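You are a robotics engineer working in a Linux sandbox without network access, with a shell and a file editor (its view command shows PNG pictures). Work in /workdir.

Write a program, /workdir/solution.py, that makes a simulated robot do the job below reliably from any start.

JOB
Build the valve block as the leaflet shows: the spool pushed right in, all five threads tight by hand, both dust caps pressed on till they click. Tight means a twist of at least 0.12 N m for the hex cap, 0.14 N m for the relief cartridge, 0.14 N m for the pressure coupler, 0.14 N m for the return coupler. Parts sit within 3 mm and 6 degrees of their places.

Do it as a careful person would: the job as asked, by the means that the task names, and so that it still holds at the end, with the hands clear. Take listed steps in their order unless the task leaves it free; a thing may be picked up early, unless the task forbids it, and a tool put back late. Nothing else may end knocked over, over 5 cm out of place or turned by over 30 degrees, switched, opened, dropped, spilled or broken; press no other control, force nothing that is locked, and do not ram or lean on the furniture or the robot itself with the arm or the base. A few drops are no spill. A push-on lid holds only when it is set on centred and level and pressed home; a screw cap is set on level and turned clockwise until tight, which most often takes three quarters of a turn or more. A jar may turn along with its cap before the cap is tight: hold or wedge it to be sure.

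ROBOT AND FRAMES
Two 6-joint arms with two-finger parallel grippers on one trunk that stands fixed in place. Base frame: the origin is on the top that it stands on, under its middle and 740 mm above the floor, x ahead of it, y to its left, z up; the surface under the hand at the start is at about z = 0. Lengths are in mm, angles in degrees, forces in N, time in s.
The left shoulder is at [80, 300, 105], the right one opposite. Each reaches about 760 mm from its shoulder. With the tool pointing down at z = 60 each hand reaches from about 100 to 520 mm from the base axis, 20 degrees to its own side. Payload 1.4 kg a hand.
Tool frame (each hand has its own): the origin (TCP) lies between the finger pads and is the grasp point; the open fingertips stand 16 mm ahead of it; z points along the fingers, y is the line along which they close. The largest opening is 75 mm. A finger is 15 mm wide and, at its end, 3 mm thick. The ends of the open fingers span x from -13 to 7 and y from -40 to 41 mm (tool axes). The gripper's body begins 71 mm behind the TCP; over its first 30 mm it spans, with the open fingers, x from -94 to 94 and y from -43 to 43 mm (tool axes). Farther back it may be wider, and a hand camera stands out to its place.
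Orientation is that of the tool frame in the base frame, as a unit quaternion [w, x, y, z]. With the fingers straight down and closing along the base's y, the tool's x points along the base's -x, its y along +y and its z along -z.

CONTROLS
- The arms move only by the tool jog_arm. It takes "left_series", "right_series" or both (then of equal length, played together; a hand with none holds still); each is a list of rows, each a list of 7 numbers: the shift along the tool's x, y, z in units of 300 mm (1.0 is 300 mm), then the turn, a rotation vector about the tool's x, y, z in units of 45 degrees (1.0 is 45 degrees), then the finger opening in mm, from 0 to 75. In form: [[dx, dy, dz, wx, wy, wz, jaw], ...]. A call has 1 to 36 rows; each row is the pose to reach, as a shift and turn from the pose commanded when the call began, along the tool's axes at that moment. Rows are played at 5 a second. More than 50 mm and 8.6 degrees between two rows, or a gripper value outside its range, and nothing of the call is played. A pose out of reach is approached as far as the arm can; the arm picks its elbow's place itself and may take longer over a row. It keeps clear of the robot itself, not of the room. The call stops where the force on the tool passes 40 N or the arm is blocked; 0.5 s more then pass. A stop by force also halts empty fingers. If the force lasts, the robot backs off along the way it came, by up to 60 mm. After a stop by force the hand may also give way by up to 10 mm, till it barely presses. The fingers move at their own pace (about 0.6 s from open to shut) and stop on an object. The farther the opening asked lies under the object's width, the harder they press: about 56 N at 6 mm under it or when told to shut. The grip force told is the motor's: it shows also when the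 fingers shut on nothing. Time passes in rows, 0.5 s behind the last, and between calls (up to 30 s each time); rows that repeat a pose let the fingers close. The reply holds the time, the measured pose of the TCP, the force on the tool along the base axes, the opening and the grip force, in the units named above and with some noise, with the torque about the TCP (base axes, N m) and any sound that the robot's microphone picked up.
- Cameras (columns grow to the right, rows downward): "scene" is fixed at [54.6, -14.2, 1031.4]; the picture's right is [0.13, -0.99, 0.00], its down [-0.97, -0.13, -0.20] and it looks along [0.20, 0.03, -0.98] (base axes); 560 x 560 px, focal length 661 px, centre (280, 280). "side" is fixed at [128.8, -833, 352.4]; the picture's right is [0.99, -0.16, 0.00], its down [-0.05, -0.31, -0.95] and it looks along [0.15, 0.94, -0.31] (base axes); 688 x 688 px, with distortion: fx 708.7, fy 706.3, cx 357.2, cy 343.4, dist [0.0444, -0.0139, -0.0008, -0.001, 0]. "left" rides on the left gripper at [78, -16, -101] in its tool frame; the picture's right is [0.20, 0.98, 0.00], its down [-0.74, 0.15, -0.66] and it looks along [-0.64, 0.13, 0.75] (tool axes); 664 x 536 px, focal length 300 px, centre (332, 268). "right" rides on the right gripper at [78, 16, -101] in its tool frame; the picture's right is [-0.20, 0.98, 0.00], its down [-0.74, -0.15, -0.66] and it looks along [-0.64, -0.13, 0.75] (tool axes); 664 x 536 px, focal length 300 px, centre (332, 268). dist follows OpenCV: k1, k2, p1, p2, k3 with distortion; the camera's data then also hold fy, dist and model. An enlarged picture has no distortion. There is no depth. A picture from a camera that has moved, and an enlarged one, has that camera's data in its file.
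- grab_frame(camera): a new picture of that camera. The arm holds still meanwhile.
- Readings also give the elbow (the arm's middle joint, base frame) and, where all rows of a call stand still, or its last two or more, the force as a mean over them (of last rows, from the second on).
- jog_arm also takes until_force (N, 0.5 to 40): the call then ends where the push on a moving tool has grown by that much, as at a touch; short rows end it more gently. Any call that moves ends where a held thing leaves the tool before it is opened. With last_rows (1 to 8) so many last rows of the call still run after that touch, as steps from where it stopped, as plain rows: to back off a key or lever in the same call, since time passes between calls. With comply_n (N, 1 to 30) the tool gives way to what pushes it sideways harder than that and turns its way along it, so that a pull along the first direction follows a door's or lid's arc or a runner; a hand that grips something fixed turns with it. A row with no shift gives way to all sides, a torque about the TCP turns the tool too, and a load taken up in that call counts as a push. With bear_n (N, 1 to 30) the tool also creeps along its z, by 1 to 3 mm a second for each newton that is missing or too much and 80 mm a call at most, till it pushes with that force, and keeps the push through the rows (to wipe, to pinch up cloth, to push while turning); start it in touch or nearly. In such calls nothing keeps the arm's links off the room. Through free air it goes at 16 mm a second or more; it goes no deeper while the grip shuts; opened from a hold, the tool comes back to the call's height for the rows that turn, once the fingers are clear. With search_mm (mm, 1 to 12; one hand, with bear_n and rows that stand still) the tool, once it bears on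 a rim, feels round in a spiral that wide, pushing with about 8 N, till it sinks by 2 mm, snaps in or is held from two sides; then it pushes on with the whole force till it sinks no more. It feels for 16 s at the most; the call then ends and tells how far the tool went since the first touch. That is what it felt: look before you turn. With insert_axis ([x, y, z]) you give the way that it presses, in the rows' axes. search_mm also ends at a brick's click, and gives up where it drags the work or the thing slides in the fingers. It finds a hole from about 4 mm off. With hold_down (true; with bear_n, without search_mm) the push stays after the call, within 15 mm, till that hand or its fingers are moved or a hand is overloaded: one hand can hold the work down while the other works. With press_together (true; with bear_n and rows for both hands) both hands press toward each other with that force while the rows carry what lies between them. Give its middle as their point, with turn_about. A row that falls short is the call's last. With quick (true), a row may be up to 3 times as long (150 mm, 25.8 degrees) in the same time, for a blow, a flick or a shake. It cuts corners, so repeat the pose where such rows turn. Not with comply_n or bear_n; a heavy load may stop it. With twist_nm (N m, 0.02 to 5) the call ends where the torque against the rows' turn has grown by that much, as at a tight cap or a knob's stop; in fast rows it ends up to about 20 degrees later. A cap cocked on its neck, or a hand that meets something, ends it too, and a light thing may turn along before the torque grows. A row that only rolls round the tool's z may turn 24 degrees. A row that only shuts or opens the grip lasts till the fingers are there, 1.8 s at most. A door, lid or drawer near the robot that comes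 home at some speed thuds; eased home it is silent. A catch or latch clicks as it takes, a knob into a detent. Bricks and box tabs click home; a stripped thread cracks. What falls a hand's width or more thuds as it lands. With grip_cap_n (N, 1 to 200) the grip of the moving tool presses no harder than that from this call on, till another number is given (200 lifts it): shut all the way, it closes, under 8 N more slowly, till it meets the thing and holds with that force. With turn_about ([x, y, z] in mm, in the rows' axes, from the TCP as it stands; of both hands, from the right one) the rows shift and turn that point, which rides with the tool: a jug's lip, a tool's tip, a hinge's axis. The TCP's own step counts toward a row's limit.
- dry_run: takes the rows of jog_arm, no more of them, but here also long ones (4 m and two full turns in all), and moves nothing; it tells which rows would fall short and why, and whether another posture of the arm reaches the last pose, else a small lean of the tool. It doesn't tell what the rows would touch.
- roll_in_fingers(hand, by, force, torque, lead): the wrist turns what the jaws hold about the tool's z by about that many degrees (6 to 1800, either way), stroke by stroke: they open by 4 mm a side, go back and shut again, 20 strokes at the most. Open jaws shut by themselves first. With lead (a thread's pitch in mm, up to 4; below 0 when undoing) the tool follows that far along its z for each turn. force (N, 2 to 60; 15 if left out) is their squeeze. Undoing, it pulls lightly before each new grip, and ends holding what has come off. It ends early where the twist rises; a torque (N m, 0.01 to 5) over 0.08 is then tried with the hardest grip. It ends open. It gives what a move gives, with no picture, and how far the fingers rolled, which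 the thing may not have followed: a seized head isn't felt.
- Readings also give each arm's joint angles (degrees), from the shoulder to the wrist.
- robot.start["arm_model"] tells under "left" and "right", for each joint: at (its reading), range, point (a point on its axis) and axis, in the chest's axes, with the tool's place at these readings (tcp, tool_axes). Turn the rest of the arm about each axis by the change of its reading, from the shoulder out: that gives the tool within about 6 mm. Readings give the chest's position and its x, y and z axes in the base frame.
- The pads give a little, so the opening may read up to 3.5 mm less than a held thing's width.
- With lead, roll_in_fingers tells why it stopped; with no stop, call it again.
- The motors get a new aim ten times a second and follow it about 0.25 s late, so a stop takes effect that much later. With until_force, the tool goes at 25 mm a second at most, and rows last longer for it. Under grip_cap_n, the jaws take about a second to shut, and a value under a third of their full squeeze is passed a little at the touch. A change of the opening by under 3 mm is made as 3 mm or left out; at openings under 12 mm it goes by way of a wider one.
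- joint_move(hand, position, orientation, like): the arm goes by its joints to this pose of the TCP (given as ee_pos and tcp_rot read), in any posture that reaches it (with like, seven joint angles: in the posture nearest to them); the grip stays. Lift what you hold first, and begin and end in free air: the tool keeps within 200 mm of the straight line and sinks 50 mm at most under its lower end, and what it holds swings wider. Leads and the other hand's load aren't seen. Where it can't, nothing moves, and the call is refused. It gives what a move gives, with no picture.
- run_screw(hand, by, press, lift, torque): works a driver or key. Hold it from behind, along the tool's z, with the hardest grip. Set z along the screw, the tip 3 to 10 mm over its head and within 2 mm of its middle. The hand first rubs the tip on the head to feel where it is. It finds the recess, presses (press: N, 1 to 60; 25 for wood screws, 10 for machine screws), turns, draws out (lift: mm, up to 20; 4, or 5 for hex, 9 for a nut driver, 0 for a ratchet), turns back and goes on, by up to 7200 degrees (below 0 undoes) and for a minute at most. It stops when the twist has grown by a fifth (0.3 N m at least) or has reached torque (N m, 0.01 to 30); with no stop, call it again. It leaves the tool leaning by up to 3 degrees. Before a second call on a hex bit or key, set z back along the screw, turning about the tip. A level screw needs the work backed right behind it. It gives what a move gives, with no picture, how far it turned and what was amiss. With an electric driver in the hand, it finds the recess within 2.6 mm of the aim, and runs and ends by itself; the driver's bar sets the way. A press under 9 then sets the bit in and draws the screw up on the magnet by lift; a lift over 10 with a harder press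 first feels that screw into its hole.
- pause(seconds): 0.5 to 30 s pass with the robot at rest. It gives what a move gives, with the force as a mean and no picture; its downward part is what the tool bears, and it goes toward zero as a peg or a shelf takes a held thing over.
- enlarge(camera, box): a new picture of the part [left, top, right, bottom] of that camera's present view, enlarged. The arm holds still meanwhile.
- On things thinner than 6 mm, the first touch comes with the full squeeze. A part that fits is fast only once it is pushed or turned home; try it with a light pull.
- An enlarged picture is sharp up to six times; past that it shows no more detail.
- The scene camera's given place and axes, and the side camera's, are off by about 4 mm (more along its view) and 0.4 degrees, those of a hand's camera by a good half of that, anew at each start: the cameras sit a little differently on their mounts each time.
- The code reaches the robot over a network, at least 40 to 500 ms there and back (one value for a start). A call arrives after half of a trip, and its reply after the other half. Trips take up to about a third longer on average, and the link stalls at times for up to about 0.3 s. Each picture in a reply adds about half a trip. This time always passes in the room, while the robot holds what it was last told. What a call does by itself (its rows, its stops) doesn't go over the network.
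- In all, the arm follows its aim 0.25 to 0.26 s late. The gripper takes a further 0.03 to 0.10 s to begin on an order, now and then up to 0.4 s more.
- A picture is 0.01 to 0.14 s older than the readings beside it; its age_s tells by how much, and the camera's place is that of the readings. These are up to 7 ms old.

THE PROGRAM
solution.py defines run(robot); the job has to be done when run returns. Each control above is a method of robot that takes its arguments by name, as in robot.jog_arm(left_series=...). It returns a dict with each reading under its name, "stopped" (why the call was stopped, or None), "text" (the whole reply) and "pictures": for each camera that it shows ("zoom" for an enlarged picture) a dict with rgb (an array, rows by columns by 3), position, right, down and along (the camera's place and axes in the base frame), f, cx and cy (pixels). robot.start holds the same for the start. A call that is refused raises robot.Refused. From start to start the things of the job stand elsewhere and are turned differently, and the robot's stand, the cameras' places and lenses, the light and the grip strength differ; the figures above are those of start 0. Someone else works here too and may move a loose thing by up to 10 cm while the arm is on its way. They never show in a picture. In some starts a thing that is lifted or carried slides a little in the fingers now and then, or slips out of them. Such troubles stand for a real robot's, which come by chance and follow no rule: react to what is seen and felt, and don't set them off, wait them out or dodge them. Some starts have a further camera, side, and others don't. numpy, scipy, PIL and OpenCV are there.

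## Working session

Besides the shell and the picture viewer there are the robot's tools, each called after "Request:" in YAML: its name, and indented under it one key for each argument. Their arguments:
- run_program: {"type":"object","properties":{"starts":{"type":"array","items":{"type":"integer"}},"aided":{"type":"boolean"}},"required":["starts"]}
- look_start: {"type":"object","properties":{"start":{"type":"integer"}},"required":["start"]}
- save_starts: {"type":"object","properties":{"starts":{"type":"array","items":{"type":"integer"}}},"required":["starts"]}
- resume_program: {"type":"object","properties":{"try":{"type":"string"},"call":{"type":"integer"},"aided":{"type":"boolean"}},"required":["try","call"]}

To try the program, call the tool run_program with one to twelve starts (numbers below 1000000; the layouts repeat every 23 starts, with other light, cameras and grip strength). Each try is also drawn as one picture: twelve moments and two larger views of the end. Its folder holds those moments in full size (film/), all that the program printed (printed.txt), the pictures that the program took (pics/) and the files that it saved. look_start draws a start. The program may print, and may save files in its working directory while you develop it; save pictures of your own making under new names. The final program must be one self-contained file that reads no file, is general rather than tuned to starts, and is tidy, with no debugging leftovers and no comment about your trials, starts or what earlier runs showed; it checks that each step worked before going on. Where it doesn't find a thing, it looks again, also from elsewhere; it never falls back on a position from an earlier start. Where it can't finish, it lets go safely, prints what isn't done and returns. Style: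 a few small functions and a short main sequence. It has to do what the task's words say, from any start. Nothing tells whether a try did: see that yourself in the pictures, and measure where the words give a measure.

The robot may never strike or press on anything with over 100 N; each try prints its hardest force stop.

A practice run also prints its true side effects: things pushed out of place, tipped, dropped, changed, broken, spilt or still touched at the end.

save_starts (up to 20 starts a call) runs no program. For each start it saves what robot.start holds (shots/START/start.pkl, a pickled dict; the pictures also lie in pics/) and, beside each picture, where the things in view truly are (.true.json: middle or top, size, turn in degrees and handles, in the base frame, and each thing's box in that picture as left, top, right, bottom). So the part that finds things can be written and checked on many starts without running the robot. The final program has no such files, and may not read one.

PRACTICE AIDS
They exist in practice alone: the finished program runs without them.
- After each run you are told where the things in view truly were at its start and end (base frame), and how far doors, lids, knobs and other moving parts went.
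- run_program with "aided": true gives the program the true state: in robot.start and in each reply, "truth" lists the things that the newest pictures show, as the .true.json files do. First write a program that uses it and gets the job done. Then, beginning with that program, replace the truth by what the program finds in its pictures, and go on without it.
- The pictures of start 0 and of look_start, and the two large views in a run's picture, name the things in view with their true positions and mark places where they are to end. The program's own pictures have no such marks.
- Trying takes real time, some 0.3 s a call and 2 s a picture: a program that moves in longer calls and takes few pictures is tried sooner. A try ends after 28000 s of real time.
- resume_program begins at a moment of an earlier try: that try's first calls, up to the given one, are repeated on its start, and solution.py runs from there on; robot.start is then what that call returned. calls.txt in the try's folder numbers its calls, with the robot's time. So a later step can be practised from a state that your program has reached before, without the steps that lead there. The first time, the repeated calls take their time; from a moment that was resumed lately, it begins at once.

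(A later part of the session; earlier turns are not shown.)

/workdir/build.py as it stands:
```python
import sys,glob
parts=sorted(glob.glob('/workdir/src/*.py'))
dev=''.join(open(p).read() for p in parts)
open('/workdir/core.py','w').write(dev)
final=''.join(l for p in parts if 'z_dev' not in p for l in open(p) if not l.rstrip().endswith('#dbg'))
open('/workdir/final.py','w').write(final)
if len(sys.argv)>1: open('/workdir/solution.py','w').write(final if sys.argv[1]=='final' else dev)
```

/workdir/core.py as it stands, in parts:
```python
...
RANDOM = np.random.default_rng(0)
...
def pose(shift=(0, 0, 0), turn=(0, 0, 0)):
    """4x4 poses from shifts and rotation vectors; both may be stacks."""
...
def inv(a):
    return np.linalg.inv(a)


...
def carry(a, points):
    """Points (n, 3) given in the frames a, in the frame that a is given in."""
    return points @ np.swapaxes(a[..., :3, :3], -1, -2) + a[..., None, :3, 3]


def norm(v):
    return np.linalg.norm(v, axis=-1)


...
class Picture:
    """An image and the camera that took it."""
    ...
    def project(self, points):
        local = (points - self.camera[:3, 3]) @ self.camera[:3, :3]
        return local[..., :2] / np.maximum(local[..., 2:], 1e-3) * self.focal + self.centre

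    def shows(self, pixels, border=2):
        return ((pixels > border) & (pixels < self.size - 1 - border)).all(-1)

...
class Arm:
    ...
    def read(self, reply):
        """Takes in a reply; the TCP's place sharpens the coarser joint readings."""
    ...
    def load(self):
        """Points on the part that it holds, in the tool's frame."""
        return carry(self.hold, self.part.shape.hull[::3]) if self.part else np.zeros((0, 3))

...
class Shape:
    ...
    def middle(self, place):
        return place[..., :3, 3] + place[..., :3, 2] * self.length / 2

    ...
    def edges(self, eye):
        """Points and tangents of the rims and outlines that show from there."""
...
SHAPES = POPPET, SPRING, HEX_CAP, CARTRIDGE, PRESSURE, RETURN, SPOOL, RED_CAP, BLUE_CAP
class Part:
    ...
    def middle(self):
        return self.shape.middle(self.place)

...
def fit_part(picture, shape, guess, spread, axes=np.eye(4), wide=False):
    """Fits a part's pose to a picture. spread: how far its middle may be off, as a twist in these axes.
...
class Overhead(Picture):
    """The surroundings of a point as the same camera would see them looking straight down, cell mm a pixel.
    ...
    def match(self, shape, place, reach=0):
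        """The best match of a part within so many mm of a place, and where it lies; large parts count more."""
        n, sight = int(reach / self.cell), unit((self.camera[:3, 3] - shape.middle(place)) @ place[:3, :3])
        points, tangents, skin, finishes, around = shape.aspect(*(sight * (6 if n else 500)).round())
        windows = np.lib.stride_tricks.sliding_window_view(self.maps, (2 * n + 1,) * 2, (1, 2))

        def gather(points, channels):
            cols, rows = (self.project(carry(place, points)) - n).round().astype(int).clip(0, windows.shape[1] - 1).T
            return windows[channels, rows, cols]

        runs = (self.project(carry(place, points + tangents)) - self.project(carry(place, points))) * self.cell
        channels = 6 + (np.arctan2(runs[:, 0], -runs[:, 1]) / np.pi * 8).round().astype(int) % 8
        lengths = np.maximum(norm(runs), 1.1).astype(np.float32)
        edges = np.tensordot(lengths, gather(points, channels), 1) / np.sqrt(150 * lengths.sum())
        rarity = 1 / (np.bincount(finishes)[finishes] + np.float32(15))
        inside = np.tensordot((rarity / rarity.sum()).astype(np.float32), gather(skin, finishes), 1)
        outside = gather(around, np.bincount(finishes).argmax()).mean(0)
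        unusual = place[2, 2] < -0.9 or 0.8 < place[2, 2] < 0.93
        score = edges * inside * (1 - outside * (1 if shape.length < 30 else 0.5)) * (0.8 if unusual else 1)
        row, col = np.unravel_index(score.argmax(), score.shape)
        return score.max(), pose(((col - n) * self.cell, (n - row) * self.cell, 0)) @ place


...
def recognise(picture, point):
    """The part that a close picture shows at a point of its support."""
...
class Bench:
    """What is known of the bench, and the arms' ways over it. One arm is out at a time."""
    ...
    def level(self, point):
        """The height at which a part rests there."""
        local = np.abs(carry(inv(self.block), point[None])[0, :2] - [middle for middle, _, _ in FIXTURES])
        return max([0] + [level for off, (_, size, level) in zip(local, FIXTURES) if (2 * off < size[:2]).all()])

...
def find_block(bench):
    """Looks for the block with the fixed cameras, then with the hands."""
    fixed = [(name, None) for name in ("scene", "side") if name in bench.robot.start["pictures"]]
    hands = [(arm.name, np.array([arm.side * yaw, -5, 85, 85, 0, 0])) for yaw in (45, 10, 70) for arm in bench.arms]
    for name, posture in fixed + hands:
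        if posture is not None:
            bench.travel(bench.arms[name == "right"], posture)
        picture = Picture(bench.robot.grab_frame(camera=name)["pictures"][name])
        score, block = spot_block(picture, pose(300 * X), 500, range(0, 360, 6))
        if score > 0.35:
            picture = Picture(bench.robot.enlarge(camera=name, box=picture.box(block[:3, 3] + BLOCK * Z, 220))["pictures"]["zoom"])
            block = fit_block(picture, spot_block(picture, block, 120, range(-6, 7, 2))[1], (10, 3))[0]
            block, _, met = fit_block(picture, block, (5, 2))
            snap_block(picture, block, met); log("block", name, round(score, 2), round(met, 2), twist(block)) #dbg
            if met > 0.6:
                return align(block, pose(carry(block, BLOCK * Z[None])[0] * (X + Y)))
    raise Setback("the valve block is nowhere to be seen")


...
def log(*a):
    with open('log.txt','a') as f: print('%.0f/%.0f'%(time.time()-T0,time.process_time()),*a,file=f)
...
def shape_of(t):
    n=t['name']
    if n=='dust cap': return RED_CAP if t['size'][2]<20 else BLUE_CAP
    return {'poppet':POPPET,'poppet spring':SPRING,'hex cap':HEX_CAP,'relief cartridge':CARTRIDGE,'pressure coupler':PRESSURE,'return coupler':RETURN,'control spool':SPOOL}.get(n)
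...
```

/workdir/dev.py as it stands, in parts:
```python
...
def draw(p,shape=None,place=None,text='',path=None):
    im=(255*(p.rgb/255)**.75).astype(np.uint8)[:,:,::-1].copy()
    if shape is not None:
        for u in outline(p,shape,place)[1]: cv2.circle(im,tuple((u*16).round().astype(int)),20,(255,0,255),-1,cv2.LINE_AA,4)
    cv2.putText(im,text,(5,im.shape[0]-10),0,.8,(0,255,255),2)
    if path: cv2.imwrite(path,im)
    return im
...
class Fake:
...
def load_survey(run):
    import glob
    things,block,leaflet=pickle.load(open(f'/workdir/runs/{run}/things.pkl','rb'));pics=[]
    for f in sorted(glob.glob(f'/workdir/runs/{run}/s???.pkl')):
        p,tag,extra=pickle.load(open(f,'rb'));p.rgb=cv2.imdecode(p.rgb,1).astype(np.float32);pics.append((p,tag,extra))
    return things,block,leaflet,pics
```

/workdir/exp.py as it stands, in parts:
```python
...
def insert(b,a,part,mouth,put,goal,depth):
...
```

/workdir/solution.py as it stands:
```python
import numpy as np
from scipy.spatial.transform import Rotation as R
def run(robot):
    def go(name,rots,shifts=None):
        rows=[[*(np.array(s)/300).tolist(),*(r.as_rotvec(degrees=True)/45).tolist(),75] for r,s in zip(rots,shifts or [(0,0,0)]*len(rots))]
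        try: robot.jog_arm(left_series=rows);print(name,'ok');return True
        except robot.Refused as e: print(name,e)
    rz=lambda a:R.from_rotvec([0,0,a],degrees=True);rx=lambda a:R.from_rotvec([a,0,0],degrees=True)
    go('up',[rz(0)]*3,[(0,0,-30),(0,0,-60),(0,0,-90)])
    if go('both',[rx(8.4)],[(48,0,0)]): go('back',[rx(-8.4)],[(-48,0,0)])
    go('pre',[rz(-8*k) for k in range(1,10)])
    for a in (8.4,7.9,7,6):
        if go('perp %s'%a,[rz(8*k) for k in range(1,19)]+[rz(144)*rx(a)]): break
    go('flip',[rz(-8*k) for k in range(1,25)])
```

View /workdir/start0/pics/000_scene.png

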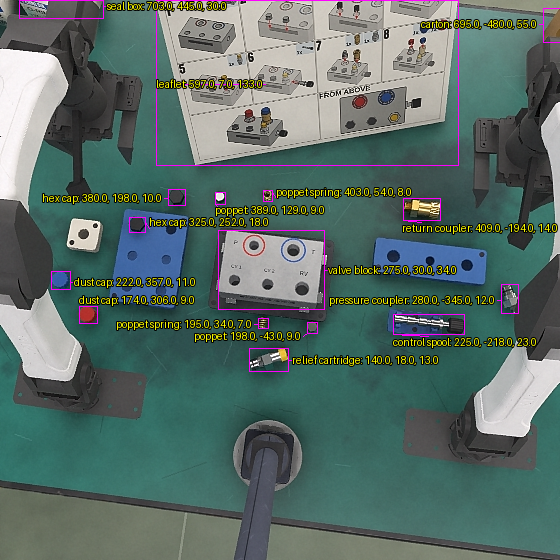

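```bash
cd /workdir; tmp/L 015_start0 150 | sed -n '/== spring at CV1/,$p' | grep -v -e guess -e rivals -e ' #' -e survey| cut -d' ' -f2- | sed -n '14,330p' | cut -c1-125
```

```text
in hand 0.74 [0.3 -0.1 -0.6] 0.6 12.5
set_in 5.0 1.0
register 0.92 [-0.6 0.1 0.1]
look_in [0.36, 0.25] [11.3 1.2 0.5] [([-53, -28, 44], 0), ([-4, -80, 7], 90)]
== spring at CV2
direct left inf
!! setback neither hand can take the spring to its place
register 0.9 [-0.7 -0.2 0.2]
look_in [0.31, 0.24] [10. 1. 0.9] [([-53, -28, 44], 0), ([-4, -80, 7], 90)]
== hex cap at CV1
direct left 7.5702688992359715
move left 8 True pitch 0.0
pre 0.84 [-0.2 1.3 -0.1]
grip 21.0 22.0
in hand 0.82 [-0. -1.2 0.4] 1.1 21.0
register 0.72 [-0.1 0.6 0.1]
in hand 0.83 [0.1 -0.1 -0.2] 0.3 21.0
set_in -5.6 2.7
above [-0.1 0. 4.3 0.2 -0.1]
feed F 0 stride 4 sway 0 [-3.2 -2.9 1.8 -0.3 0.7] [1.9, -1.0, 4.8]
feed F 1 stride 1.5 sway 1.5 [-2.1 -3.5 1.9 -0.5 0.3] [-1.1, 1.9, 0.6]
feed F 2 stride 1.5 sway 3.0 [-0.6 -0.5 0.3 -0.1 0.3] [-0.7, -0.7, 0.1]
feed F 2 stride 2.4 sway 0 [-0.5 -0.6 -0.1 -0.4 -0.] [1.8, -3.1, 6.0]
feed F 3 stride 1.5 sway 1.5 [-0.9 0.3 0.1 0.1 -0.1] [-0.7, 0.5, 4.2]
feed F 4 stride 1.5 sway 3.0 [-1.6 1. 0.1 0.3 0.2] [-1.6, 1.3, 3.3]
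register 0.72 [-1.5 -0.5 0.1]
in hand 0.73 [0.3 0.2 0.4] 1.3 21.0
set_in 0.2 1.8
register 0.83 [-0.9 0.3 0.2]
look_in [0.86, 0.87] [1.2 0.7 0.2] [([-222, 50, 18], 0), ([-53, -27, 68], 0)]
strokes left 50 0.0 180
register 0.79 [-0.7 0.6 -0.6]
stroke 180 1.9 21.5 21.5 False [2. -0.3 2.4]
stroke 180 2.7 21.5 21.5 False [0.6 0.1 0.5]
stroke 180 3.4 21.5 21.5 False [1.2 -0.2 1.]
stroke 180 4.2 21.5 21.5 False [1.4 -0.2 0.7]
stroke 180 4.9 21.5 21.5 False [1.2 -0.2 0.5]
stroke 180 5.7 21.5 21.5 False [1.1 -0.2 1.1]
stroke 180 6.4 21.5 21.5 False [2. -0.2 1.]
stroke 179 7.2 21.5 21.5 False [1.6 0.1 -0.1]
stop: stopped in row 3 (left hand): the torque grew by the amount asked; the commanded pose is now the measured one
stroke 5 7.2 21.5 21.5 True [1.4 0.5 0.5]
stop: stopped in row 20 (left hand): the torque grew by the amount asked; the commanded pose is now the measured one
tighten 4.8 20.7 True 21.0 [-0.06, -0.09, -0.04]
register 0.83 [-0.7 -0.5 0.1]
look_in [0.82, 0.81] [6.3 0.2 0.3] [([-222, 50, 18], 0), ([-52, -28, 62], 0)]
strokes left 43 0.0 180
register 0.8 [-0.8 0.6 -0.7]
stop: stopped in row 2 (left hand): the torque grew by the amount asked; the commanded pose is now the measured one
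stroke 1 6.3 21.5 21.5 True [-0.2 0.3 2.1]
stop: stopped in row 4 (left hand): the torque grew by the amount asked; the commanded pose is now the measured one
tighten 0.6 0.6 True 21.0 [-0.01, 0.0, 0.0]
register 0.84 [-0.6 -0.4 -0.]
look_in [0.8, 0.79] [7.6 0.5 0.1] [([-222, 50, 18], 0), ([-52, -28, 62], 0)]
== hex cap at CV2
direct left 27.880471185174542
move left 28 True pitch 15.0
pre 0.84 [0.3 1.2 -0.5]
grip 21.2 22.0
in hand 0.68 [0. -0. -0.3] 1.3 21.2
register 0.73 [-0.4 0.3 -0.]
in hand 0.64 [0.1 -0. -0.1] 0.3 21.2
set_in -8.1 1.4
above [-0.3 0.1 3.2 0.1 -0.2]
feed F 0 stride 4 sway 0 [-0.4 -0.3 -0.8 -0.1 -0.2] [0.4, 0.7, 2.6]
feed F 0 stride 2.2 sway 0 [-0.4 -0.4 -0.8 -0. -0.1] [1.2, -0.8, 5.0]
feed F 1 stride 1.5 sway 1.5 [-0.3 -0.2 -0.5 0. -0.1] [-1.3, 2.5, 0.9]
feed F 2 stride 1.5 sway 3.0 [-0.3 -0.4 -0.5 -0. -0.2] [-2.4, 1.6, 2.1]
feed F 3 stride 1.5 sway 4.5 [-0.7 -0.3 -0.3 -0.1 0.1] [-0.5, 0.3, 3.7]
feed F 4 stride 1.5 sway 4.5 [-0.7 -0.2 -0.4 -0. -0.] [-2.6, 1.0, 2.5]
register 0.73 [-0.6 -0.2 -0.1]
in hand 0.65 [-0.1 0.1 1.1] 0.0 21.0
set_in 1.4 0.6
register 0.75 [-0.8 -0.2 0.4]
look_in [0.83, 0.84] [1.1 0.6 0.1] [([-2, -28, 68], 0), ([-52, -28, 62], 0)]
strokes right 48 0.0 180
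register 0.78 [-0.3 -0.1 0.3]
stroke 179 1.9 21.5 21.5 False [2.5 -0.2 4.6]
stroke 179 2.6 21.5 21.5 False [1. -0.6 2.1]
stroke 179 3.4 21.5 21.5 False [0.5 -0.6 3.1]
stroke 179 4.1 21.5 21.5 False [1.2 -0.6 2.4]
stroke 179 4.9 21.5 21.5 False [0.5 -0.6 2.5]
stroke 179 5.6 21.5 21.5 False [1.1 -0.5 2.9]
stroke 179 6.4 21.5 21.5 False [0.3 -0.4 2.8]
stop: stopped in row 17 (right hand): the torque grew by the amount asked; the commanded pose is now the measured one
stroke 111 6.8 21.5 21.5 True [-1.2 1.3 3.6]
tighten 110.6 134.7 False 21.0 [0.09, 0.2, 0.17]
stop: stopped in row 8 (right hand): the torque grew by the amount asked; the commanded pose is now the measured one
stroke 40 7.0 23.5 21.2 True [-3.2 1.1 2.3]
stop: stopped in row 24 (right hand): the torque grew by the amount asked; the commanded pose is now the measured one
tighten 40.3 59.6 True 20.8 [-0.03, -0.04, 0.02]
register 0.77 [-1. -0. 0.2]
look_in [0.82, 0.79] [7.5 0.3 0.8] [([-2, -28, 62], 0), ([-52, -28, 62], 0)]
== relief cartridge at RV
direct right 49.435064573288926
move right 49 True pitch 70.0
pre 0.78 [-0.4 1.2 -0.8]
grip 18.2 18.0
in hand 0.83 [-1. 0.2 0.6] 1.6 18.2
register 0.79 [0.3 -1.6 -0.2]
in hand 0.88 [-0.6 -0.1 0.6] 0.1 18.2
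set_in -1.8 1.6
above [0.2 0.5 2.9 0. 0.1]
feed F 0 stride 4 sway 0 [-0.1 -1. -2.4 0.1 0.2] [-0.1, -0.5, -0.2]
feed F 0 stride 7.4 sway 0 [1. -0. -11.1 -0. -0.7] [0.3, 0.3, -0.1]
feed F 0 stride 3.9 sway 0 [-0. 0. -14.2 0.1 0.4] [1.2, -1.7, 1.3]
feed F 2 stride 1.5 sway 0.0 [0.3 0.3 -14.4 0. 0.3] [-1.9, -3.6, 3.6]
feed F 4 stride 1.5 sway 0.0 [0.7 0.2 -14.8 0. 0.2] [0.6, -1.4, 5.4]
register 0.74 [-0.5 0.7 1.]
in hand 0.89 [-0.2 0.1 0.1] 0.3 18.2
set_in 14.0 0.4
register 0.64 [0.3 -0.6 0.]
look_in [0.88, 0.89, 0.79] [14.5 0.6 0.] [([50, -28, 75], 0)]
strokes right 35 0.0 180
register 0.52 [-0.1 -0.1 0.4]
stroke 180 15.2 18.5 18.5 False [-0.6 0.1 2.7]
stroke 180 16.0 18.5 18.5 False [-2.1 0.2 1.5]
stroke 180 16.7 18.5 18.5 False [-2.1 0.1 2.6]
stroke 180 17.5 18.5 18.5 False [-2.5 0.1 2.3]
stroke 180 18.2 18.5 18.5 False [-2.2 0.2 1.5]
stroke 180 19.0 18.5 18.5 False [-1.8 -0.1 1.9]
stroke 180 19.7 18.5 18.5 False [-1.6 0.1 2.]
stop: stopped in row 25 (right hand): the torque grew by the amount asked; the commanded pose is now the measured one
stroke 164 20 18.5 18.5 True [-2.5 0.2 3.1]
tighten 0.0 23.4 False 18.0 [0.12, -0.07, 0.3]
stop: stopped in row 2 (right hand): the torque grew by the amount asked; the commanded pose is now the measured one
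stroke 2 20 18.5 18.5 True [1.1 -0.2 1.6]
stop: stopped in row 3 (right hand): the torque grew by the amount asked; the commanded pose is now the measured one
tighten 1.6 2.2 True 18.0 [0.11, -0.09, 0.0]
register 0.62 [0.4 0. 0.4]
look_in [0.9, 0.78, 0.39] [20.5 0.5 0.3] [([50, -28, 69], 0)]
== spool at the side bore
direct right 42.744282522475935
move right 43 True pitch 55.0
pre 0.7 [-0.4 1.7 0.4]
grip 23.0 24.0
in hand 0.62 [0.5 -0.3 0.2] 0.7 23.0
register 0.33 [-0.7 -0.5 -0.5]
in hand 0.62 [0. 0.1 -0.] 0.2 23.0
set_in -10.1 5.1
above [-0.9 0.5 3. -0. 0.2]
feed F 0 stride 4 sway 0 [-1.3 1.1 -1.7 0.2 0.1] [-1.1, -1.3, -1.1]
feed F 0 stride 6.3 sway 0 [3.7 -0.3 -3.3 0.4 -0.9] [-1.2, -4.0, -0.6]
feed F 0 stride 2.3 sway 0 [1.5 -0.7 -4.8 0. -0.5] [1.2, -0.4, -0.3]
feed F 0 stride 2.2 sway 0 [0.7 -1.2 -4.5 0.1 -0.5] [-1.3, -2.2, -1.1]
feed F 2 stride 1.5 sway 1.5 [-3.1 -0.5 -11.6 -0.6 1.3] [-3.1, -0.1, -1.8]
feed F 2 stride 10 sway 0 [-4.2 -1.1 -27.6 -0.5 1.8] [-2.1, -1.8, -2.6]
feed F 2 stride 10 sway 0 [-1.9 -1.8 -37.2 -0.3 0.4] [-2.5, -4.5, -2.4]
feed F 2 stride 10 sway 0 [-0.8 -1.6 -49. -0.5 0.4] [-2.4, -1.7, -2.6]
feed F 2 stride 10 sway 0 [-1. -1.4 -62.9 -0.6 0.7] [-2.9, -2.7, -1.7]
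feed F 2 stride 8.1 sway 0 [-0.6 -1.8 -72.4 -0.7 0.5] [-3.1, -4.3, -1.3]
feed F 4 stride 1.5 sway 0.0 [-0.1 -1.9 -72.7 -0.6 0.2] [-1.9, -7.4, -1.5]
feed F 6 stride 1.5 sway 0.0 [-0.7 -2.4 -74.1 -0.5 0.3] [0.2, -7.9, -0.1]
feed F 8 stride 1.5 sway 0.0 [-0.3 -2.5 -74.8 -0.5 0.1] [-0.6, -12.1, -0.3]
feed F 12 stride 1.5 sway 0.0 [-0.8 -2.6 -75.3 -0.5 0.1] [-3.5, -15.8, -0.9]
register 0.43 [1.3 -1.2 -1.4]
in hand 0.66 [-0.2 -0.2 -0.3] 0.5 23.0
set_in 74.1 0.8
register 0.61 [-0.3 -0.3 -0.6]
look_in [0.67, 0.16, 0.19, 0.25, 0.16, 0.23, 0.2] [70.1 0.3 0.6] [([58, 0, 38], 90)]
== pressure coupler at P
direct right 52.820680673988434
move right 53 True pitch 70.0
pre 0.56 [0.7 -0.3 -0.6]
grip 15.0 16.0
in hand 0.62 [-0.5 0.1 -0.4] 0.8 15.0
register 0.19 [0.1 -1.1 -0.4]
in hand 0.66 [-0.1 0.1 0.1] 0.3 15.0
set_in -6.7 2.6
above [1.6 -0.4 0.3 -0.1 -0.2]
feed F 0 stride 4 sway 0 [-0.4 0.3 -1.4 -0. 0.1] [0.5, 0.5, 1.5]
feed F 0 stride 3.6 sway 0 [-1. 0.6 -3.4 0.2 0.3] [-0.3, 1.4, 1.4]
feed F 0 stride 1.6 sway 0 [-1. 0.7 -3.6 0.2 0.3] [0.7, 1.3, 2.2]
feed F 1 stride 1.5 sway 0.0 [-1.1 0.2 -3.5 0.2 0.3] [0.4, 0.1, 2.4]
feed F 2 stride 1.5 sway 0.0 [-1.1 0.2 -3.9 0.1 0.2] [0.9, 1.1, 2.6]
feed F 3 stride 1.5 sway 0.0 [-1.1 0.3 -4.3 0.2 0.3] [-0.7, 1.3, 4.9]
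register 0.3 [0. 0.1 -1.5]
in hand 0.47 [-0.1 -0.2 0.4] 0.7 15.0
set_in 4.3 0.9
register 0.59 [0.6 -0.3 0.2]
look_in [0.71, 0.72] [3.2 0.4 0.5] [([-30, 29, 78], 0)]
strokes left 39 0.0 180
register 0.59 [0.3 0.1 -0.3]
stroke 179 4.0 15.2 15.2 False [2. 0.8 1.]
stroke 179 4.7 15.2 15.2 False [-1.9 1.3 -2.7]
stroke 179 5.5 15.2 15.2 False [-1.7 0.9 -2.4]
stroke 179 6.2 15.2 15.2 False [-1.8 1.2 -2.8]
stroke 179 7.0 15.2 15.2 False [-1. 1.4 -2.5]
stroke 179 7.7 15.2 15.2 False [-1.9 1.5 -2.7]
stroke 179 8.4 15.2 15.2 False [-2.7 1.5 -2.4]
stop: stopped in row 25 (left hand): the torque grew by the amount asked; the commanded pose is now the measured one
stroke 178 9.2 15.2 15.2 True [-1.8 1.1 -1.8]
stop: stopped in row 4 (left hand): the torque grew by the amount asked; the commanded pose is now the measured one
tighten 0.2 2.8 True 14.8 [0.02, -0.1, 0.03]
register 0.51 [0.1 -0.3 0.4]
look_in [0.72, 0.69] [9.4 0.1 0.5] [([-30, 29, 72], 0)]
== return coupler at T
direct right 23.176611332657785
move right 23 True pitch 45.0
pre 0.76 [0.3 -0.5 -0.1]
grip 28.2 28.8
in hand 0.76 [-1.1 0.9 0.3] 0.2 28.2
register 0.52 [-0.4 -0.3 1.1]
in hand 0.82 [-0.3 -0.1 0.3] 0.1 28.2
set_in -9.2 3.9
above [0. 0.4 1.8 0.3 -0.4]
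feed F 0 stride 4 sway 0 [0.9 1.4 0.1 0.2 -0.4] [-1.3, 0.2, 0.0]
feed F 0 stride 3.6 sway 0 [-0.1 0.4 -1.2 -0.4 -0.1] [-1.5, -0.8, 0.2]
feed F 0 stride 2.0 sway 0 [-0.1 0.4 -0.7 -0.3 -0.] [1.0, 0.2, -1.8]
feed F 1 stride 1.5 sway 1.5 [1.1 0.5 -2.6 -0.2 -0.5] [-7.2, -0.2, -2.5]
feed F 1 stride 2.4 sway 0 [1. 0.8 -3. -0.1 -0.4] [0.1, -0.2, 1.2]
feed F 2 stride 1.5 sway 1.5 [0.7 -0. -3.2 -0.3 -0.2] [-4.5, -0.1, -0.9]
feed F 3 stride 1.5 sway 0.0 [0.6 0.1 -3.4 -0.2 -0.2] [-0.9, -0.6, 1.4]
feed F 4 stride 1.5 sway 0.0 [0.5 0.2 -3.5 -0.2 -0.2] [0.1, 0.3, 2.8]
register 0.51 [-0.5 0.1 0.5]
in hand 0.82 [0.2 0.3 -0.1] 0.4 28.0
set_in 2.8 0.1
register 0.35 [-0.2 0.3 -0.1]
look_in [0.8, 0.81] [2.9 0.5 0.2] [([30, 29, 83], 0)]
strokes right 72 15.0 160
register 0.31 [0.6 -0. -0.8]
stroke 160 3.5 28.8 28.8 False [0.3 0.5 0.9]
stroke 159 4.2 28.8 28.8 False [0.7 0.5 -1.2]
stroke 160 4.9 28.8 28.8 False [0.3 0.2 -1.5]
stroke 159 5.5 28.8 28.8 False [0.2 0.3 -0.9]
stroke 159 6.2 28.8 28.8 False [1.3 0.5 -1.3]
stroke 160 6.9 28.8 28.8 False [0.9 0.5 -1.7]
stroke 160 7.5 28.8 28.8 False [-0.3 0.2 -1.3]
stroke 159 8.2 28.8 28.8 False [0.2 0.5 -0.3]
stroke 160 8.9 28.8 28.8 False [1.1 0.4 -1.1]
stop: stopped in row 3 (right hand): the torque grew by the amount asked; the commanded pose is now the measured one
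stroke 5 8.9 28.8 28.8 True [3.1 -0.9 -2.7]
tighten 4.8 27.7 False 28.5 [-0.11, 0.2, 0.41]
stop: stopped in row 2 (right hand): the torque grew by the amount asked; the commanded pose is now the measured one
stroke 3 8.9 28.8 28.8 True [0.4 -0.8 -0.3]
tighten 3.1 25.7 False 28.5 [-0.07, 0.17, 0.41]
stop: stopped in row 3 (right hand): the torque grew by the amount asked; the commanded pose is now the measured one
stroke 5 8.9 28.8 28.5 True [-0.4 -0.7 0.]
stop: stopped in row 3 (right hand): the torque grew by the amount asked; the commanded pose is now the measured one
tighten 4.7 4.8 True 28.2 [0.02, -0.04, 0.0]
register 0.43 [-0.4 -0.7 0.3]
look_in [0.78, 0.75] [8.7 0.8 0.2] [([30, 29, 77], 0)]
== red dust cap at P
direct left 14.824161009192318
move left 15 True pitch 15.0
pre 0.79 [0.6 1.1 0.2]
grip 23.0 23.8
in hand 0.79 [-1.9 -0.7 -0.2] 1.3 23.0
register 0.52 [-0.5 0.2 0.4]
in hand 0.8 [0.1 -0.1 -0.1] 0.2 23.0
set_in -7.9 1.1
above [-0.4 0.5 2.1 -0.1 -0.1]
feed F 0 stride 4 sway 0 [0.7 1. 1.8 0.2 -0.5] [0.3, -0.7, 0.8]
feed F 1 stride 1.5 sway 1.5 [-0.4 0.3 -0.4 -0.1 -0.] [-0.7, 1.4, -0.3]
feed F 1 stride 3.4 sway 0 [-0. -0.3 -3.4 -0.1 0.] [0.6, 0.2, 1.7]
feed F 1 stride 4.4 sway 0 [-0.1 -0.1 -8.2 -0.2 0.2] [1.1, -0.9, 1.3]
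feed F 1 stride 7.2 sway 0 [0.2 0. -12.9 -0. -0.1] [-1.1, 3.6, 1.4]
feed F 1 stride 3.1 sway 0 [0.1 0.4 -12.9 0.1 0.] [-0.7, -0.9, 3.6]
feed F 3 stride 1.5 sway 1.5 [0.3 -0.4 -12.9 -0.1 -0.2] [-0.7, 1.4, 2.0]
feed F 5 stride 1.5 sway 1.5 [0. -0.5 -13.4 -0.1 -0.2] [-2.4, 1.8, 3.3]
feed F 7 stride 1.5 sway 1.5 [-0.1 -0.7 -13.8 -0.3 0.1] [-3.3, 2.5, 5.6]
stop: None ['heard: snap']
feed F 9 stride 1.5 sway 1.5 [-0.4 -0.9 -14.8 -0.4 0.2] [-2.5, 2.4, 7.0]
register 0.51 [1. -0. 0.4]
in hand 0.8 [0. 0. -0.4] 0.7 23.0
set_in 14.1 0.2
register 0.44 [-0.5 0.1 1.1]
look_in [0.86, 0.83, 0.19] [14. 0.4 0.2] [([-30, 29, 88], 0)]
== blue dust cap at T
direct left 11.583892594821627
move left 12 True pitch 15.0
pre 0.57 [0.1 -0.9 1.2]
grip 24.5 25.8
in hand 0.57 [0.2 -0.9 0.2] 0.9 24.5
register 0.45 [-0.4 -0. -0.4]
in hand 0.53 [0.5 -0.3 -0.8] 0.6 24.5
set_in -8.0 0.9
above [-0.3 0.1 2.8 -0. 0.]
feed F 0 stride 4 sway 0 [0.2 0.3 1.8 0.1 -0.1] [0.2, -1.9, 0.7]
feed F 1 stride 1.5 sway 1.5 [-0.4 -1. -0.7 -0.5 0.3] [-5.0, 5.6, -3.8]
feed F 1 stride 3.7 sway 0 [-0.3 -0.6 -1.3 -0.2 0.] [0.2, -1.2, 2.3]
feed F 2 stride 1.5 sway 1.5 [-1.2 -1.2 -4.7 -0.7 0.5] [-1.8, 2.1, -1.7]
feed F 2 stride 5.2 sway 0 [-1.1 -0.7 -7.9 -0.2 0.2] [1.5, -2.9, 3.0]
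feed F 2 stride 3.1 sway 0 [-1. -0.7 -7.7 -0.1 0.1] [2.3, -1.8, 4.0]
feed F 4 stride 1.5 sway 1.5 [-0.9 -1. -8.2 -0.6 0.4] [-0.6, 0.3, 3.3]
feed F 6 stride 1.5 sway 1.5 [-1. -1. -8.6 -0.5 0.3] [-2.6, 2.4, 4.5]
feed F 8 stride 1.5 sway 1.5 [-1. -1. -8.8 -0.4 0.3] [-2.5, 2.6, 5.0]
stop: None ['heard: snap']
feed F 12 stride 1.5 sway 1.5 [-1.2 -1.2 -10.2 -0.6 0.5] [-2.5, 1.8, 9.7]
register 0.44 [-0. -1. 1.2]
in hand 0.52 [-0. 0.1 -0.3] 0.3 24.5
set_in 8.7 1.3
register 0.5 [-1. -0.7 0.1]
look_in [0.58, 0.55] [8.8 0.8 0.4] [([30, 29, 105], 0)]
end
```

```bash
cd /workdir; grep -n -e 'down' -e 'port ' runs/015_start0/log.txt | head -20; ls runs | tail -20; ls runs/015_start0 | head -20; ls runs/015_start1 | head; tail -20 runs/015_start1/log.txt | cut -c1-160; cat runs/015_start1/printed.txt | tail -20
```

```text
310:535/140      #96 port 0.48
312:542/140      #97 down poppet at CV1
338:590/145      #106 port 0.41
340:595/146      #107 down poppet at CV2
366:641/150      #116 port 0.36
368:647/150      #117 down spring at CV1
376:721/185      #120 port 0.31
378:726/185      #121 down spring at CV2
408:807/191      #130 port 0.87
427:1042/193      #133 port 0.82
438:1070/195      #136 port 0.80
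469:1153/200      #145 port 0.84
490:1433/203      #148 port 0.82
554:1560/234      #169 port 0.89
575:1805/239      #172 port 0.90
614:1895/245      #181 port 0.67
645:1976/253      #190 port 0.72
663:2206/256      #193 port 0.72
696:2288/264      #202 port 0.81
722:2632/268      #205 port 0.78
012_start11
012_start13
012_start16
013_start10
013_start16
013_start20
013_start21
013_start23
013_start3
013_start4
013_start6
014_start49
014_start50
014_start56
014_start64
014_start66
014_start67
015_start0
015_start1
016_start0
calls.txt
d001.jpg
d001.pkl
d002.jpg
d002.pkl
d003.jpg
d003.pkl
d004.jpg
d004.pkl
d005.jpg
d005.pkl
d006.jpg
d006.pkl
d007.jpg
d007.pkl
d008.jpg
d008.pkl
d009.jpg
d009.pkl
d010.jpg
calls.txt
d001.jpg
d001.pkl
d002.jpg
d002.pkl
d003.jpg
d003.pkl
d004.jpg
d004.pkl
d005.jpg
482/119     rivals [('retu', 89, 0.32), ('retu', 89, 0.3), ('retu', 89, 0.3), ('retu', 90, 0.28)]
482/119      #76 return coupler 0.32
482/119 survey [ 467.1 -272.9    0. ] 7 255 9
485/120      #77 tile
485/120 survey [ 467.1 -317.9    0. ] 2 248 19
492/120      #78 tile
493/121 survey [107.1 402.1   0. ] 14 246 19
498/121      #79 tile
499/122 survey [242.1 492.1   0. ] 12 232 19
506/122      #80 tile
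507/122    guess spool 0.32 [ 365.1 -652.4   12. ]
509/124     rivals [('spoo', 90, 0.3), ('spoo', 90, 0.23), ('pres', 89, 0.2), ('pres', 90, 0.17)]
509/124      #81 spool 0.30
509/124 survey [ 107.1 -362.9    0. ] 5 220 19
522/126      #82 tile
523/126 survey [ 17.1 267.1   0. ] 4 215 20
536/128      #83 tile
536/128 survey [ 152.1 -407.9    0. ] 1 211 20
537/128 !! giving up row 9 steps farther than a row can; nothing moved
540/128 end
Giving up: row 9 steps farther than a row can; nothing moved. Not done: poppet at CV1, poppet at CV2, spring at CV1, spring at CV2, hex cap at CV1, hex cap at CV2, relief cartridge at RV, spool at the side bore, pressure coupler at P, return coupler at T, red dust cap at P, blue dust cap at T.
```

```bash
cd /workdir; tmp/S 015_start0 4 480 96 97 106 107 116 117 120 121; tail -5 runs/015_start1/calls.txt | cut -c1-1500
```

```text
169 397.2 s enlarge
170 399.1 s jog_arm
171 400.1 s jog_arm
172 401.2 s jog_arm
173 402.7 s jog_arm
```

View /workdir/tmp/o.png

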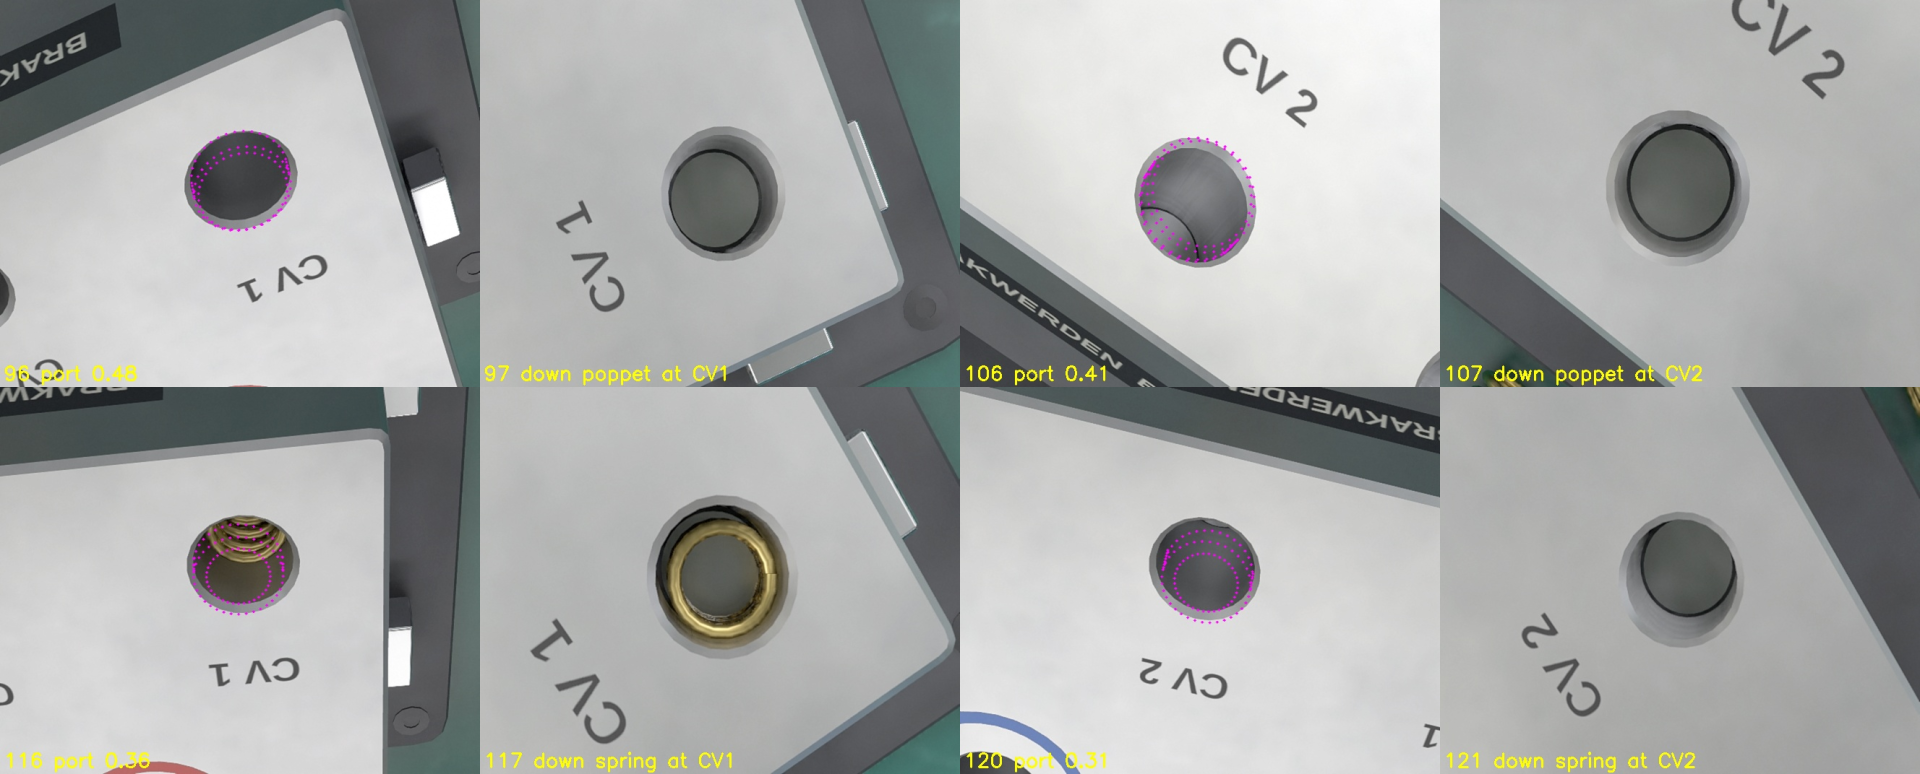

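```bash
cd /workdir; cat tmp/x5.py; cat tmp/x3.py; ls runs/014_start49 | head -8; ls runs/014_start49 | wc -l;  ls runs/013_start3 | head -8
```

```text
import sys,glob,os; sys.path.insert(0,'/workdir')
src=open('/workdir/core.py').read()
src=src.replace('def log(*a):','def log(*a):\n    return')
import types;core=types.ModuleType('core');sys.modules['core']=core;exec(src,core.__dict__)
from core import *
from dev import Fake,load_survey,truth_poses
core.SOFT=float(sys.argv[1]);T=[];F=[];W=[]
for run in sorted(glob.glob('/workdir/runs/014_*'))[int(sys.argv[1])::2]:
    things,block,leaflet,pics=load_survey(run[14:]);b=Bench(Fake(0));b.block=block
    for k,(p,i,c) in enumerate(pics):
        if not p.shows(p.project(c),80): continue
        t=things[i];s=shape_of(t);part=recognise(p,c*(X+Y)+b.level(c)*Z+RANDOM.uniform(-4,4,3)*(X+Y));tag=(round(float(part.score),2),part.shape.name[:4],run[-2:],k)
        if s is None: F.append(tag);continue
        f=part.place;ax=(max(abs(g[:3,2]@f[:3,2]) for g in truth_poses(t)) if t['tilt']>80 else np.cos(np.arccos(f[2,2])-np.radians(t['tilt'])))
        if s is SPRING and t['tilt']<5: ax=abs(f[2,2])
        (T if part.shape is s and ax>.97 and norm(part.middle()-c)<6 else W).append(tag+((s.name[:4],round(norm(part.middle()-c)),round(float(ax),2)) if part.shape is not s or ax<=.97 or norm(part.middle()-c)>=6 else ()))
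print(sys.argv[1],len(T),'low',sorted(T)[:10],'\n false',sorted(F)[::-1][:8],'\n wrong',W)
import sys,glob,os; sys.path.insert(0,'/workdir')
from core import *
from dev import Fake,load_survey
os.chdir('/workdir/tmp')
for run in sys.argv[1:]:
    things,block,leaflet,pics=load_survey('013_start'+run);b=Bench(Fake(int(run)));b.block=block;b.furnish(leaflet,460)
    spots = np.array(list(itertools.product(np.arange(-60, 900, 45), np.arange(-800, 800, 45), [0]))) + RANDOM.uniform(0, 45) * (X + Y)
    spots = np.array([spot + b.level(spot) * Z for spot in spots if min(norm(spot - arm.foot[:3, 3]) for arm in b.arms) < 780])
    spots = spots[b.in_sight(spots + 100 * Z, spots + 10 * Z)];P=[t for t in things if shape_of(t)];C=np.array([t['centre'] for t in P]);best=np.zeros(len(P));false=[];t0=time.time();n=0
    for picture,tag,point in pics:
        if tag!='tile': continue
        eye, middles = picture.camera[:3, 3], spots + 10 * Z
        seen = picture.shows(picture.project(middles), 45) & ~picture.hides(middles) & (unit(eye - middles)[:, 2] > 0.55)
        seen &= b.in_sight(eye, middles);n+=seen.sum()
        for spot in spots[seen]:
            g=guess_parts(picture, spot, 26, 1.5)
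            if not g: continue
            g=g[0];d=norm(C-g.middle());k=d.argmin()
            if d[k]<14: best[k]=max(best[k],g.score)
            elif d[k]>shape_of(P[k]).length/2+10: false.append((round(float(g.score),2),g.shape.name[:3]))
        spots=spots[~seen]
    print(run,n,round(time.time()-t0),[(t['name'][:3],round(float(s),2)) for t,s in zip(P,best)],'\n   false',sorted(false)[::-1][:10],resource.getrusage(resource.RUSAGE_SELF).ru_maxrss//1024)
calls.txt
film
film.png
log.txt
pics
printed.txt
s001.pkl
s002.pkl
34
calls.txt
film
film.png
log.txt
pics
printed.txt
s001.pkl
s002.pkl
```

```bash
cd /workdir; python3 build.py; cat > tmp/x6.py <<'E'
import sys,glob,os,pickle; sys.path.insert(0,'/workdir')
src=open('/workdir/core.py').read()
src=src.replace('def log(*a):','def log(*a):\n    return').replace("        row, col = np.unravel_index(score.argmax()","        self.bits=(float(edges.max()),float(lengths.sum()),float(inside.max()),float(outside.max()))\n        row, col = np.unravel_index(score.argmax()")
import types;core=types.ModuleType('core');sys.modules['core']=core;exec(src,core.__dict__)
from core import *
from dev import Fake,load_survey,truth_poses
rows=[]
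def measure(p,shape,place,ok,tag):
    fine=Overhead(p,shape.middle(place),75,.5);place,met=fit_part(p,shape,place,(1,1,1,2,2,3));sc=fine.match(shape,place)[0]
    rows.append((ok,shape.name[:4],int(np.degrees(np.arccos(place[2,2]))),tag,float(sc),float(met),*fine.bits))
if sys.argv[1]=='0':
  for run in sorted(glob.glob('/workdir/runs/014_*')):
    things,block,leaflet,pics=load_survey(run[14:]);b=Bench(Fake(0));b.block=block
    for k,(p,i,c) in enumerate(pics):
        if not p.shows(p.project(c),80): continue
        t=things[i];s=shape_of(t);part=recognise(p,c*(X+Y)+b.level(c)*Z+RANDOM.uniform(-4,4,3)*(X+Y))
        measure(p,part.shape,part.place,part.shape is s,(run[-2:],k))
else:
  for n in (0,1):
    tr=Fake(n).start['truth'];tb=[t for t in tr if t['name']=='valve block'][0];TB=pose(np.array(tb['centre'])*(X+Y),Z*tb['yaw'])
    for f in sorted(glob.glob(f'/workdir/runs/015_start{n}/d*.pkl'))[:92]:
        d,name,place,text,block=pickle.load(open(f,'rb'))
        if not name or not text.startswith(name): continue
        p=Picture.__new__(Picture);p.__dict__.update(d);p.rgb=cv2.imdecode(p.rgb,1).astype(np.float32)
        s=[s for s in SHAPES if s.name==name][0];m=carry(TB@inv(block),s.middle(place)[None])[0]
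        measure(p,s,place,any(shape_of(t) is s and norm(m-t['centre'])<12 for t in tr),(n,int(f[-7:-4])))
pickle.dump(rows,open('/workdir/tmp/rows%s.pkl'%sys.argv[1],'wb'))
E
(python3 tmp/x6.py 0 & python3 tmp/x6.py 1; wait); cat > tmp/x7.py <<'E'
import pickle,numpy as np
R=sum((pickle.load(open('/workdir/tmp/rows%d.pkl'%k,'rb')) for k in (0,1)),[])
f=lambda r:'%s %3d %s sc %.2f met %.2f e %.2f L %d in %.2f out %.2f'%r[1:]
print('TRUE',sum(r[0] for r in R));[print(f(r)) for r in sorted([r for r in R if r[0]],key=lambda r:r[4])[:22]]
print('low met');[print(f(r)) for r in sorted([r for r in R if r[0]],key=lambda r:r[5])[:10]]
print('FALSE',sum(not r[0] for r in R));[print(f(r)) for r in sorted([r for r in R if not r[0]],key=lambda r:-r[4])[:30]]
print('hi met');[print(f(r)) for r in sorted([r for r in R if not r[0]],key=lambda r:-r[5])[:10]]
E
python3 tmp/x7.py
```

```text
TRUE 151
popp   0 (1, 34) sc 0.15 met 0.90 e 0.85 L 142 in 0.44 out 0.60
popp   0 (0, 13) sc 0.23 met 0.87 e 0.79 L 138 in 0.54 out 0.47
popp  91 ('66', 3) sc 0.23 met 0.42 e 0.45 L 127 in 0.61 out 0.17
popp  90 ('56', 1) sc 0.24 met 0.51 e 0.45 L 138 in 0.60 out 0.10
popp   0 ('50', 1) sc 0.25 met 0.84 e 0.70 L 123 in 0.52 out 0.29
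popp  90 ('56', 0) sc 0.26 met 0.63 e 0.47 L 128 in 0.65 out 0.15
popp   1 ('49', 14) sc 0.28 met 0.75 e 0.61 L 111 in 0.61 out 0.25
spri   1 ('50', 6) sc 0.28 met 0.80 e 0.52 L 84 in 0.54 out 0.00
popp   1 (1, 19) sc 0.29 met 0.75 e 0.60 L 106 in 0.62 out 0.20
popp   2 ('64', 11) sc 0.30 met 0.74 e 0.62 L 112 in 0.64 out 0.23
popp   0 ('64', 8) sc 0.31 met 0.87 e 0.81 L 142 in 0.55 out 0.30
spri  93 ('49', 17) sc 0.31 met 0.48 e 0.43 L 113 in 0.72 out 0.00
spri  92 ('49', 16) sc 0.31 met 0.42 e 0.40 L 113 in 0.78 out 0.00
spri   4 ('50', 2) sc 0.32 met 0.81 e 0.56 L 83 in 0.58 out 0.01
spri  92 ('66', 1) sc 0.33 met 0.43 e 0.41 L 118 in 0.79 out 0.00
pres  90 ('56', 21) sc 0.33 met 0.57 e 0.69 L 316 in 0.66 out 0.53
popp   1 ('56', 3) sc 0.34 met 0.69 e 0.56 L 115 in 0.62 out 0.03
popp   1 (0, 29) sc 0.34 met 0.78 e 0.69 L 118 in 0.62 out 0.19
popp  91 ('66', 4) sc 0.34 met 0.64 e 0.57 L 134 in 0.64 out 0.07
popp   0 ('56', 4) sc 0.34 met 0.80 e 0.73 L 139 in 0.52 out 0.10
pres  90 ('67', 23) sc 0.34 met 0.43 e 0.59 L 329 in 0.61 out 0.11
popp   1 ('49', 15) sc 0.35 met 0.78 e 0.68 L 119 in 0.66 out 0.22
low met
retu  89 ('67', 24) sc 0.61 met 0.35 e 0.68 L 357 in 0.90 out 0.00
blue   0 ('50', 16) sc 0.59 met 0.41 e 0.63 L 148 in 0.94 out 0.00
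popp  91 ('66', 3) sc 0.23 met 0.42 e 0.45 L 127 in 0.61 out 0.17
spri  92 ('49', 16) sc 0.31 met 0.42 e 0.40 L 113 in 0.78 out 0.00
spri  92 ('66', 1) sc 0.33 met 0.43 e 0.41 L 118 in 0.79 out 0.00
pres  90 ('67', 23) sc 0.34 met 0.43 e 0.59 L 329 in 0.61 out 0.11
retu  88 ('64', 20) sc 0.79 met 0.47 e 0.85 L 328 in 0.94 out 0.00
spri  93 ('49', 17) sc 0.31 met 0.48 e 0.43 L 113 in 0.72 out 0.00
blue   1 ('67', 14) sc 0.61 met 0.48 e 0.65 L 194 in 0.94 out 0.00
spri  90 (0, 8) sc 0.37 met 0.48 e 0.46 L 134 in 0.80 out 0.00
FALSE 121
spri   0 ('67', 25) sc 0.56 met 0.64 e 0.63 L 136 in 0.91 out 0.02
spri  33 (0, 46) sc 0.43 met 0.85 e 0.64 L 108 in 0.84 out 0.00
spri  28 (1, 20) sc 0.35 met 0.69 e 0.63 L 153 in 0.70 out 0.00
spoo  91 (1, 81) sc 0.32 met 0.34 e 0.63 L 631 in 0.86 out 0.82
pres  90 (0, 64) sc 0.31 met 0.30 e 0.60 L 338 in 0.90 out 0.85
retu  89 (1, 76) sc 0.31 met 0.20 e 0.59 L 613 in 0.79 out 0.67
spoo  93 (1, 24) sc 0.29 met 0.27 e 0.47 L 502 in 0.87 out 0.56
pres  89 (0, 20) sc 0.29 met 0.21 e 0.54 L 342 in 0.93 out 0.85
popp  89 (0, 21) sc 0.28 met 0.51 e 0.58 L 141 in 0.57 out 0.14
pres  91 (0, 7) sc 0.27 met 0.26 e 0.46 L 310 in 0.89 out 0.65
pres  87 (0, 19) sc 0.26 met 0.24 e 0.45 L 339 in 0.85 out 0.67
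pres  89 (0, 30) sc 0.25 met 0.21 e 0.48 L 328 in 0.77 out 0.61
pres  89 (1, 32) sc 0.25 met 0.16 e 0.42 L 320 in 0.89 out 0.66
pres  90 (0, 52) sc 0.24 met 0.23 e 0.43 L 324 in 0.65 out 0.25
pres  90 (0, 24) sc 0.24 met 0.18 e 0.42 L 331 in 0.87 out 0.68
spoo  93 (0, 11) sc 0.23 met 0.22 e 0.44 L 439 in 0.77 out 0.61
pres  89 (0, 65) sc 0.23 met 0.23 e 0.46 L 344 in 0.90 out 0.89
spoo  90 (1, 33) sc 0.22 met 0.19 e 0.40 L 465 in 0.79 out 0.58
pres  90 (0, 58) sc 0.22 met 0.24 e 0.43 L 349 in 0.72 out 0.55
spoo  91 (0, 77) sc 0.22 met 0.20 e 0.34 L 496 in 0.93 out 0.61
pres  87 (1, 59) sc 0.22 met 0.25 e 0.39 L 305 in 0.85 out 0.68
pres  90 (0, 9) sc 0.21 met 0.22 e 0.39 L 309 in 0.85 out 0.69
pres  89 ('49', 24) sc 0.21 met 0.20 e 0.35 L 313 in 0.86 out 0.59
pres  89 (0, 38) sc 0.21 met 0.21 e 0.33 L 353 in 0.89 out 0.58
pres  89 (1, 60) sc 0.21 met 0.22 e 0.36 L 321 in 0.80 out 0.58
pres  92 (0, 33) sc 0.21 met 0.28 e 0.51 L 337 in 0.61 out 0.69
blue  60 (0, 51) sc 0.21 met 0.30 e 0.38 L 163 in 0.65 out 0.17
pres  89 (0, 61) sc 0.20 met 0.21 e 0.39 L 331 in 0.77 out 0.62
pres  86 (0, 82) sc 0.20 met 0.20 e 0.34 L 320 in 0.86 out 0.62
hex   63 (0, 10) sc 0.20 met 0.28 e 0.36 L 192 in 0.56 out 0.00
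hi met
spri  33 (0, 46) sc 0.43 met 0.85 e 0.64 L 108 in 0.84 out 0.00
spri  28 (1, 20) sc 0.35 met 0.69 e 0.63 L 153 in 0.70 out 0.00
spri   0 ('67', 25) sc 0.56 met 0.64 e 0.63 L 136 in 0.91 out 0.02
popp  89 (0, 21) sc 0.28 met 0.51 e 0.58 L 141 in 0.57 out 0.14
popp  90 (0, 15) sc 0.14 met 0.35 e 0.41 L 138 in 0.88 out 0.60
spoo  91 (1, 81) sc 0.32 met 0.34 e 0.63 L 631 in 0.86 out 0.82
hex   61 (0, 79) sc 0.13 met 0.34 e 0.25 L 150 in 0.82 out 0.38
pres  88 (0, 25) sc 0.20 met 0.34 e 0.46 L 328 in 0.56 out 0.47
blue   0 (0, 22) sc 0.16 met 0.32 e 0.39 L 190 in 0.87 out 0.52
blue   1 (0, 16) sc 0.14 met 0.31 e 0.33 L 191 in 0.93 out 0.53
```

```bash
cd /workdir; tmp/S 015_start0 4 420 46 21 15 13 015_start1:20 015_start1:81 015_start1:76 015_start1:34; python3 - <<'E'
import sys; sys.path.insert(0,'/workdir')
from dev import *
things,block,leaflet,pics=load_survey('014_start67');p,i,c=pics[25];print(things[i]);cv2.imwrite('/workdir/tmp/o2.png',draw(p))
E
```

```text
{'name': 'none', 'centre': array([ 285., -112.,    8.])}
```

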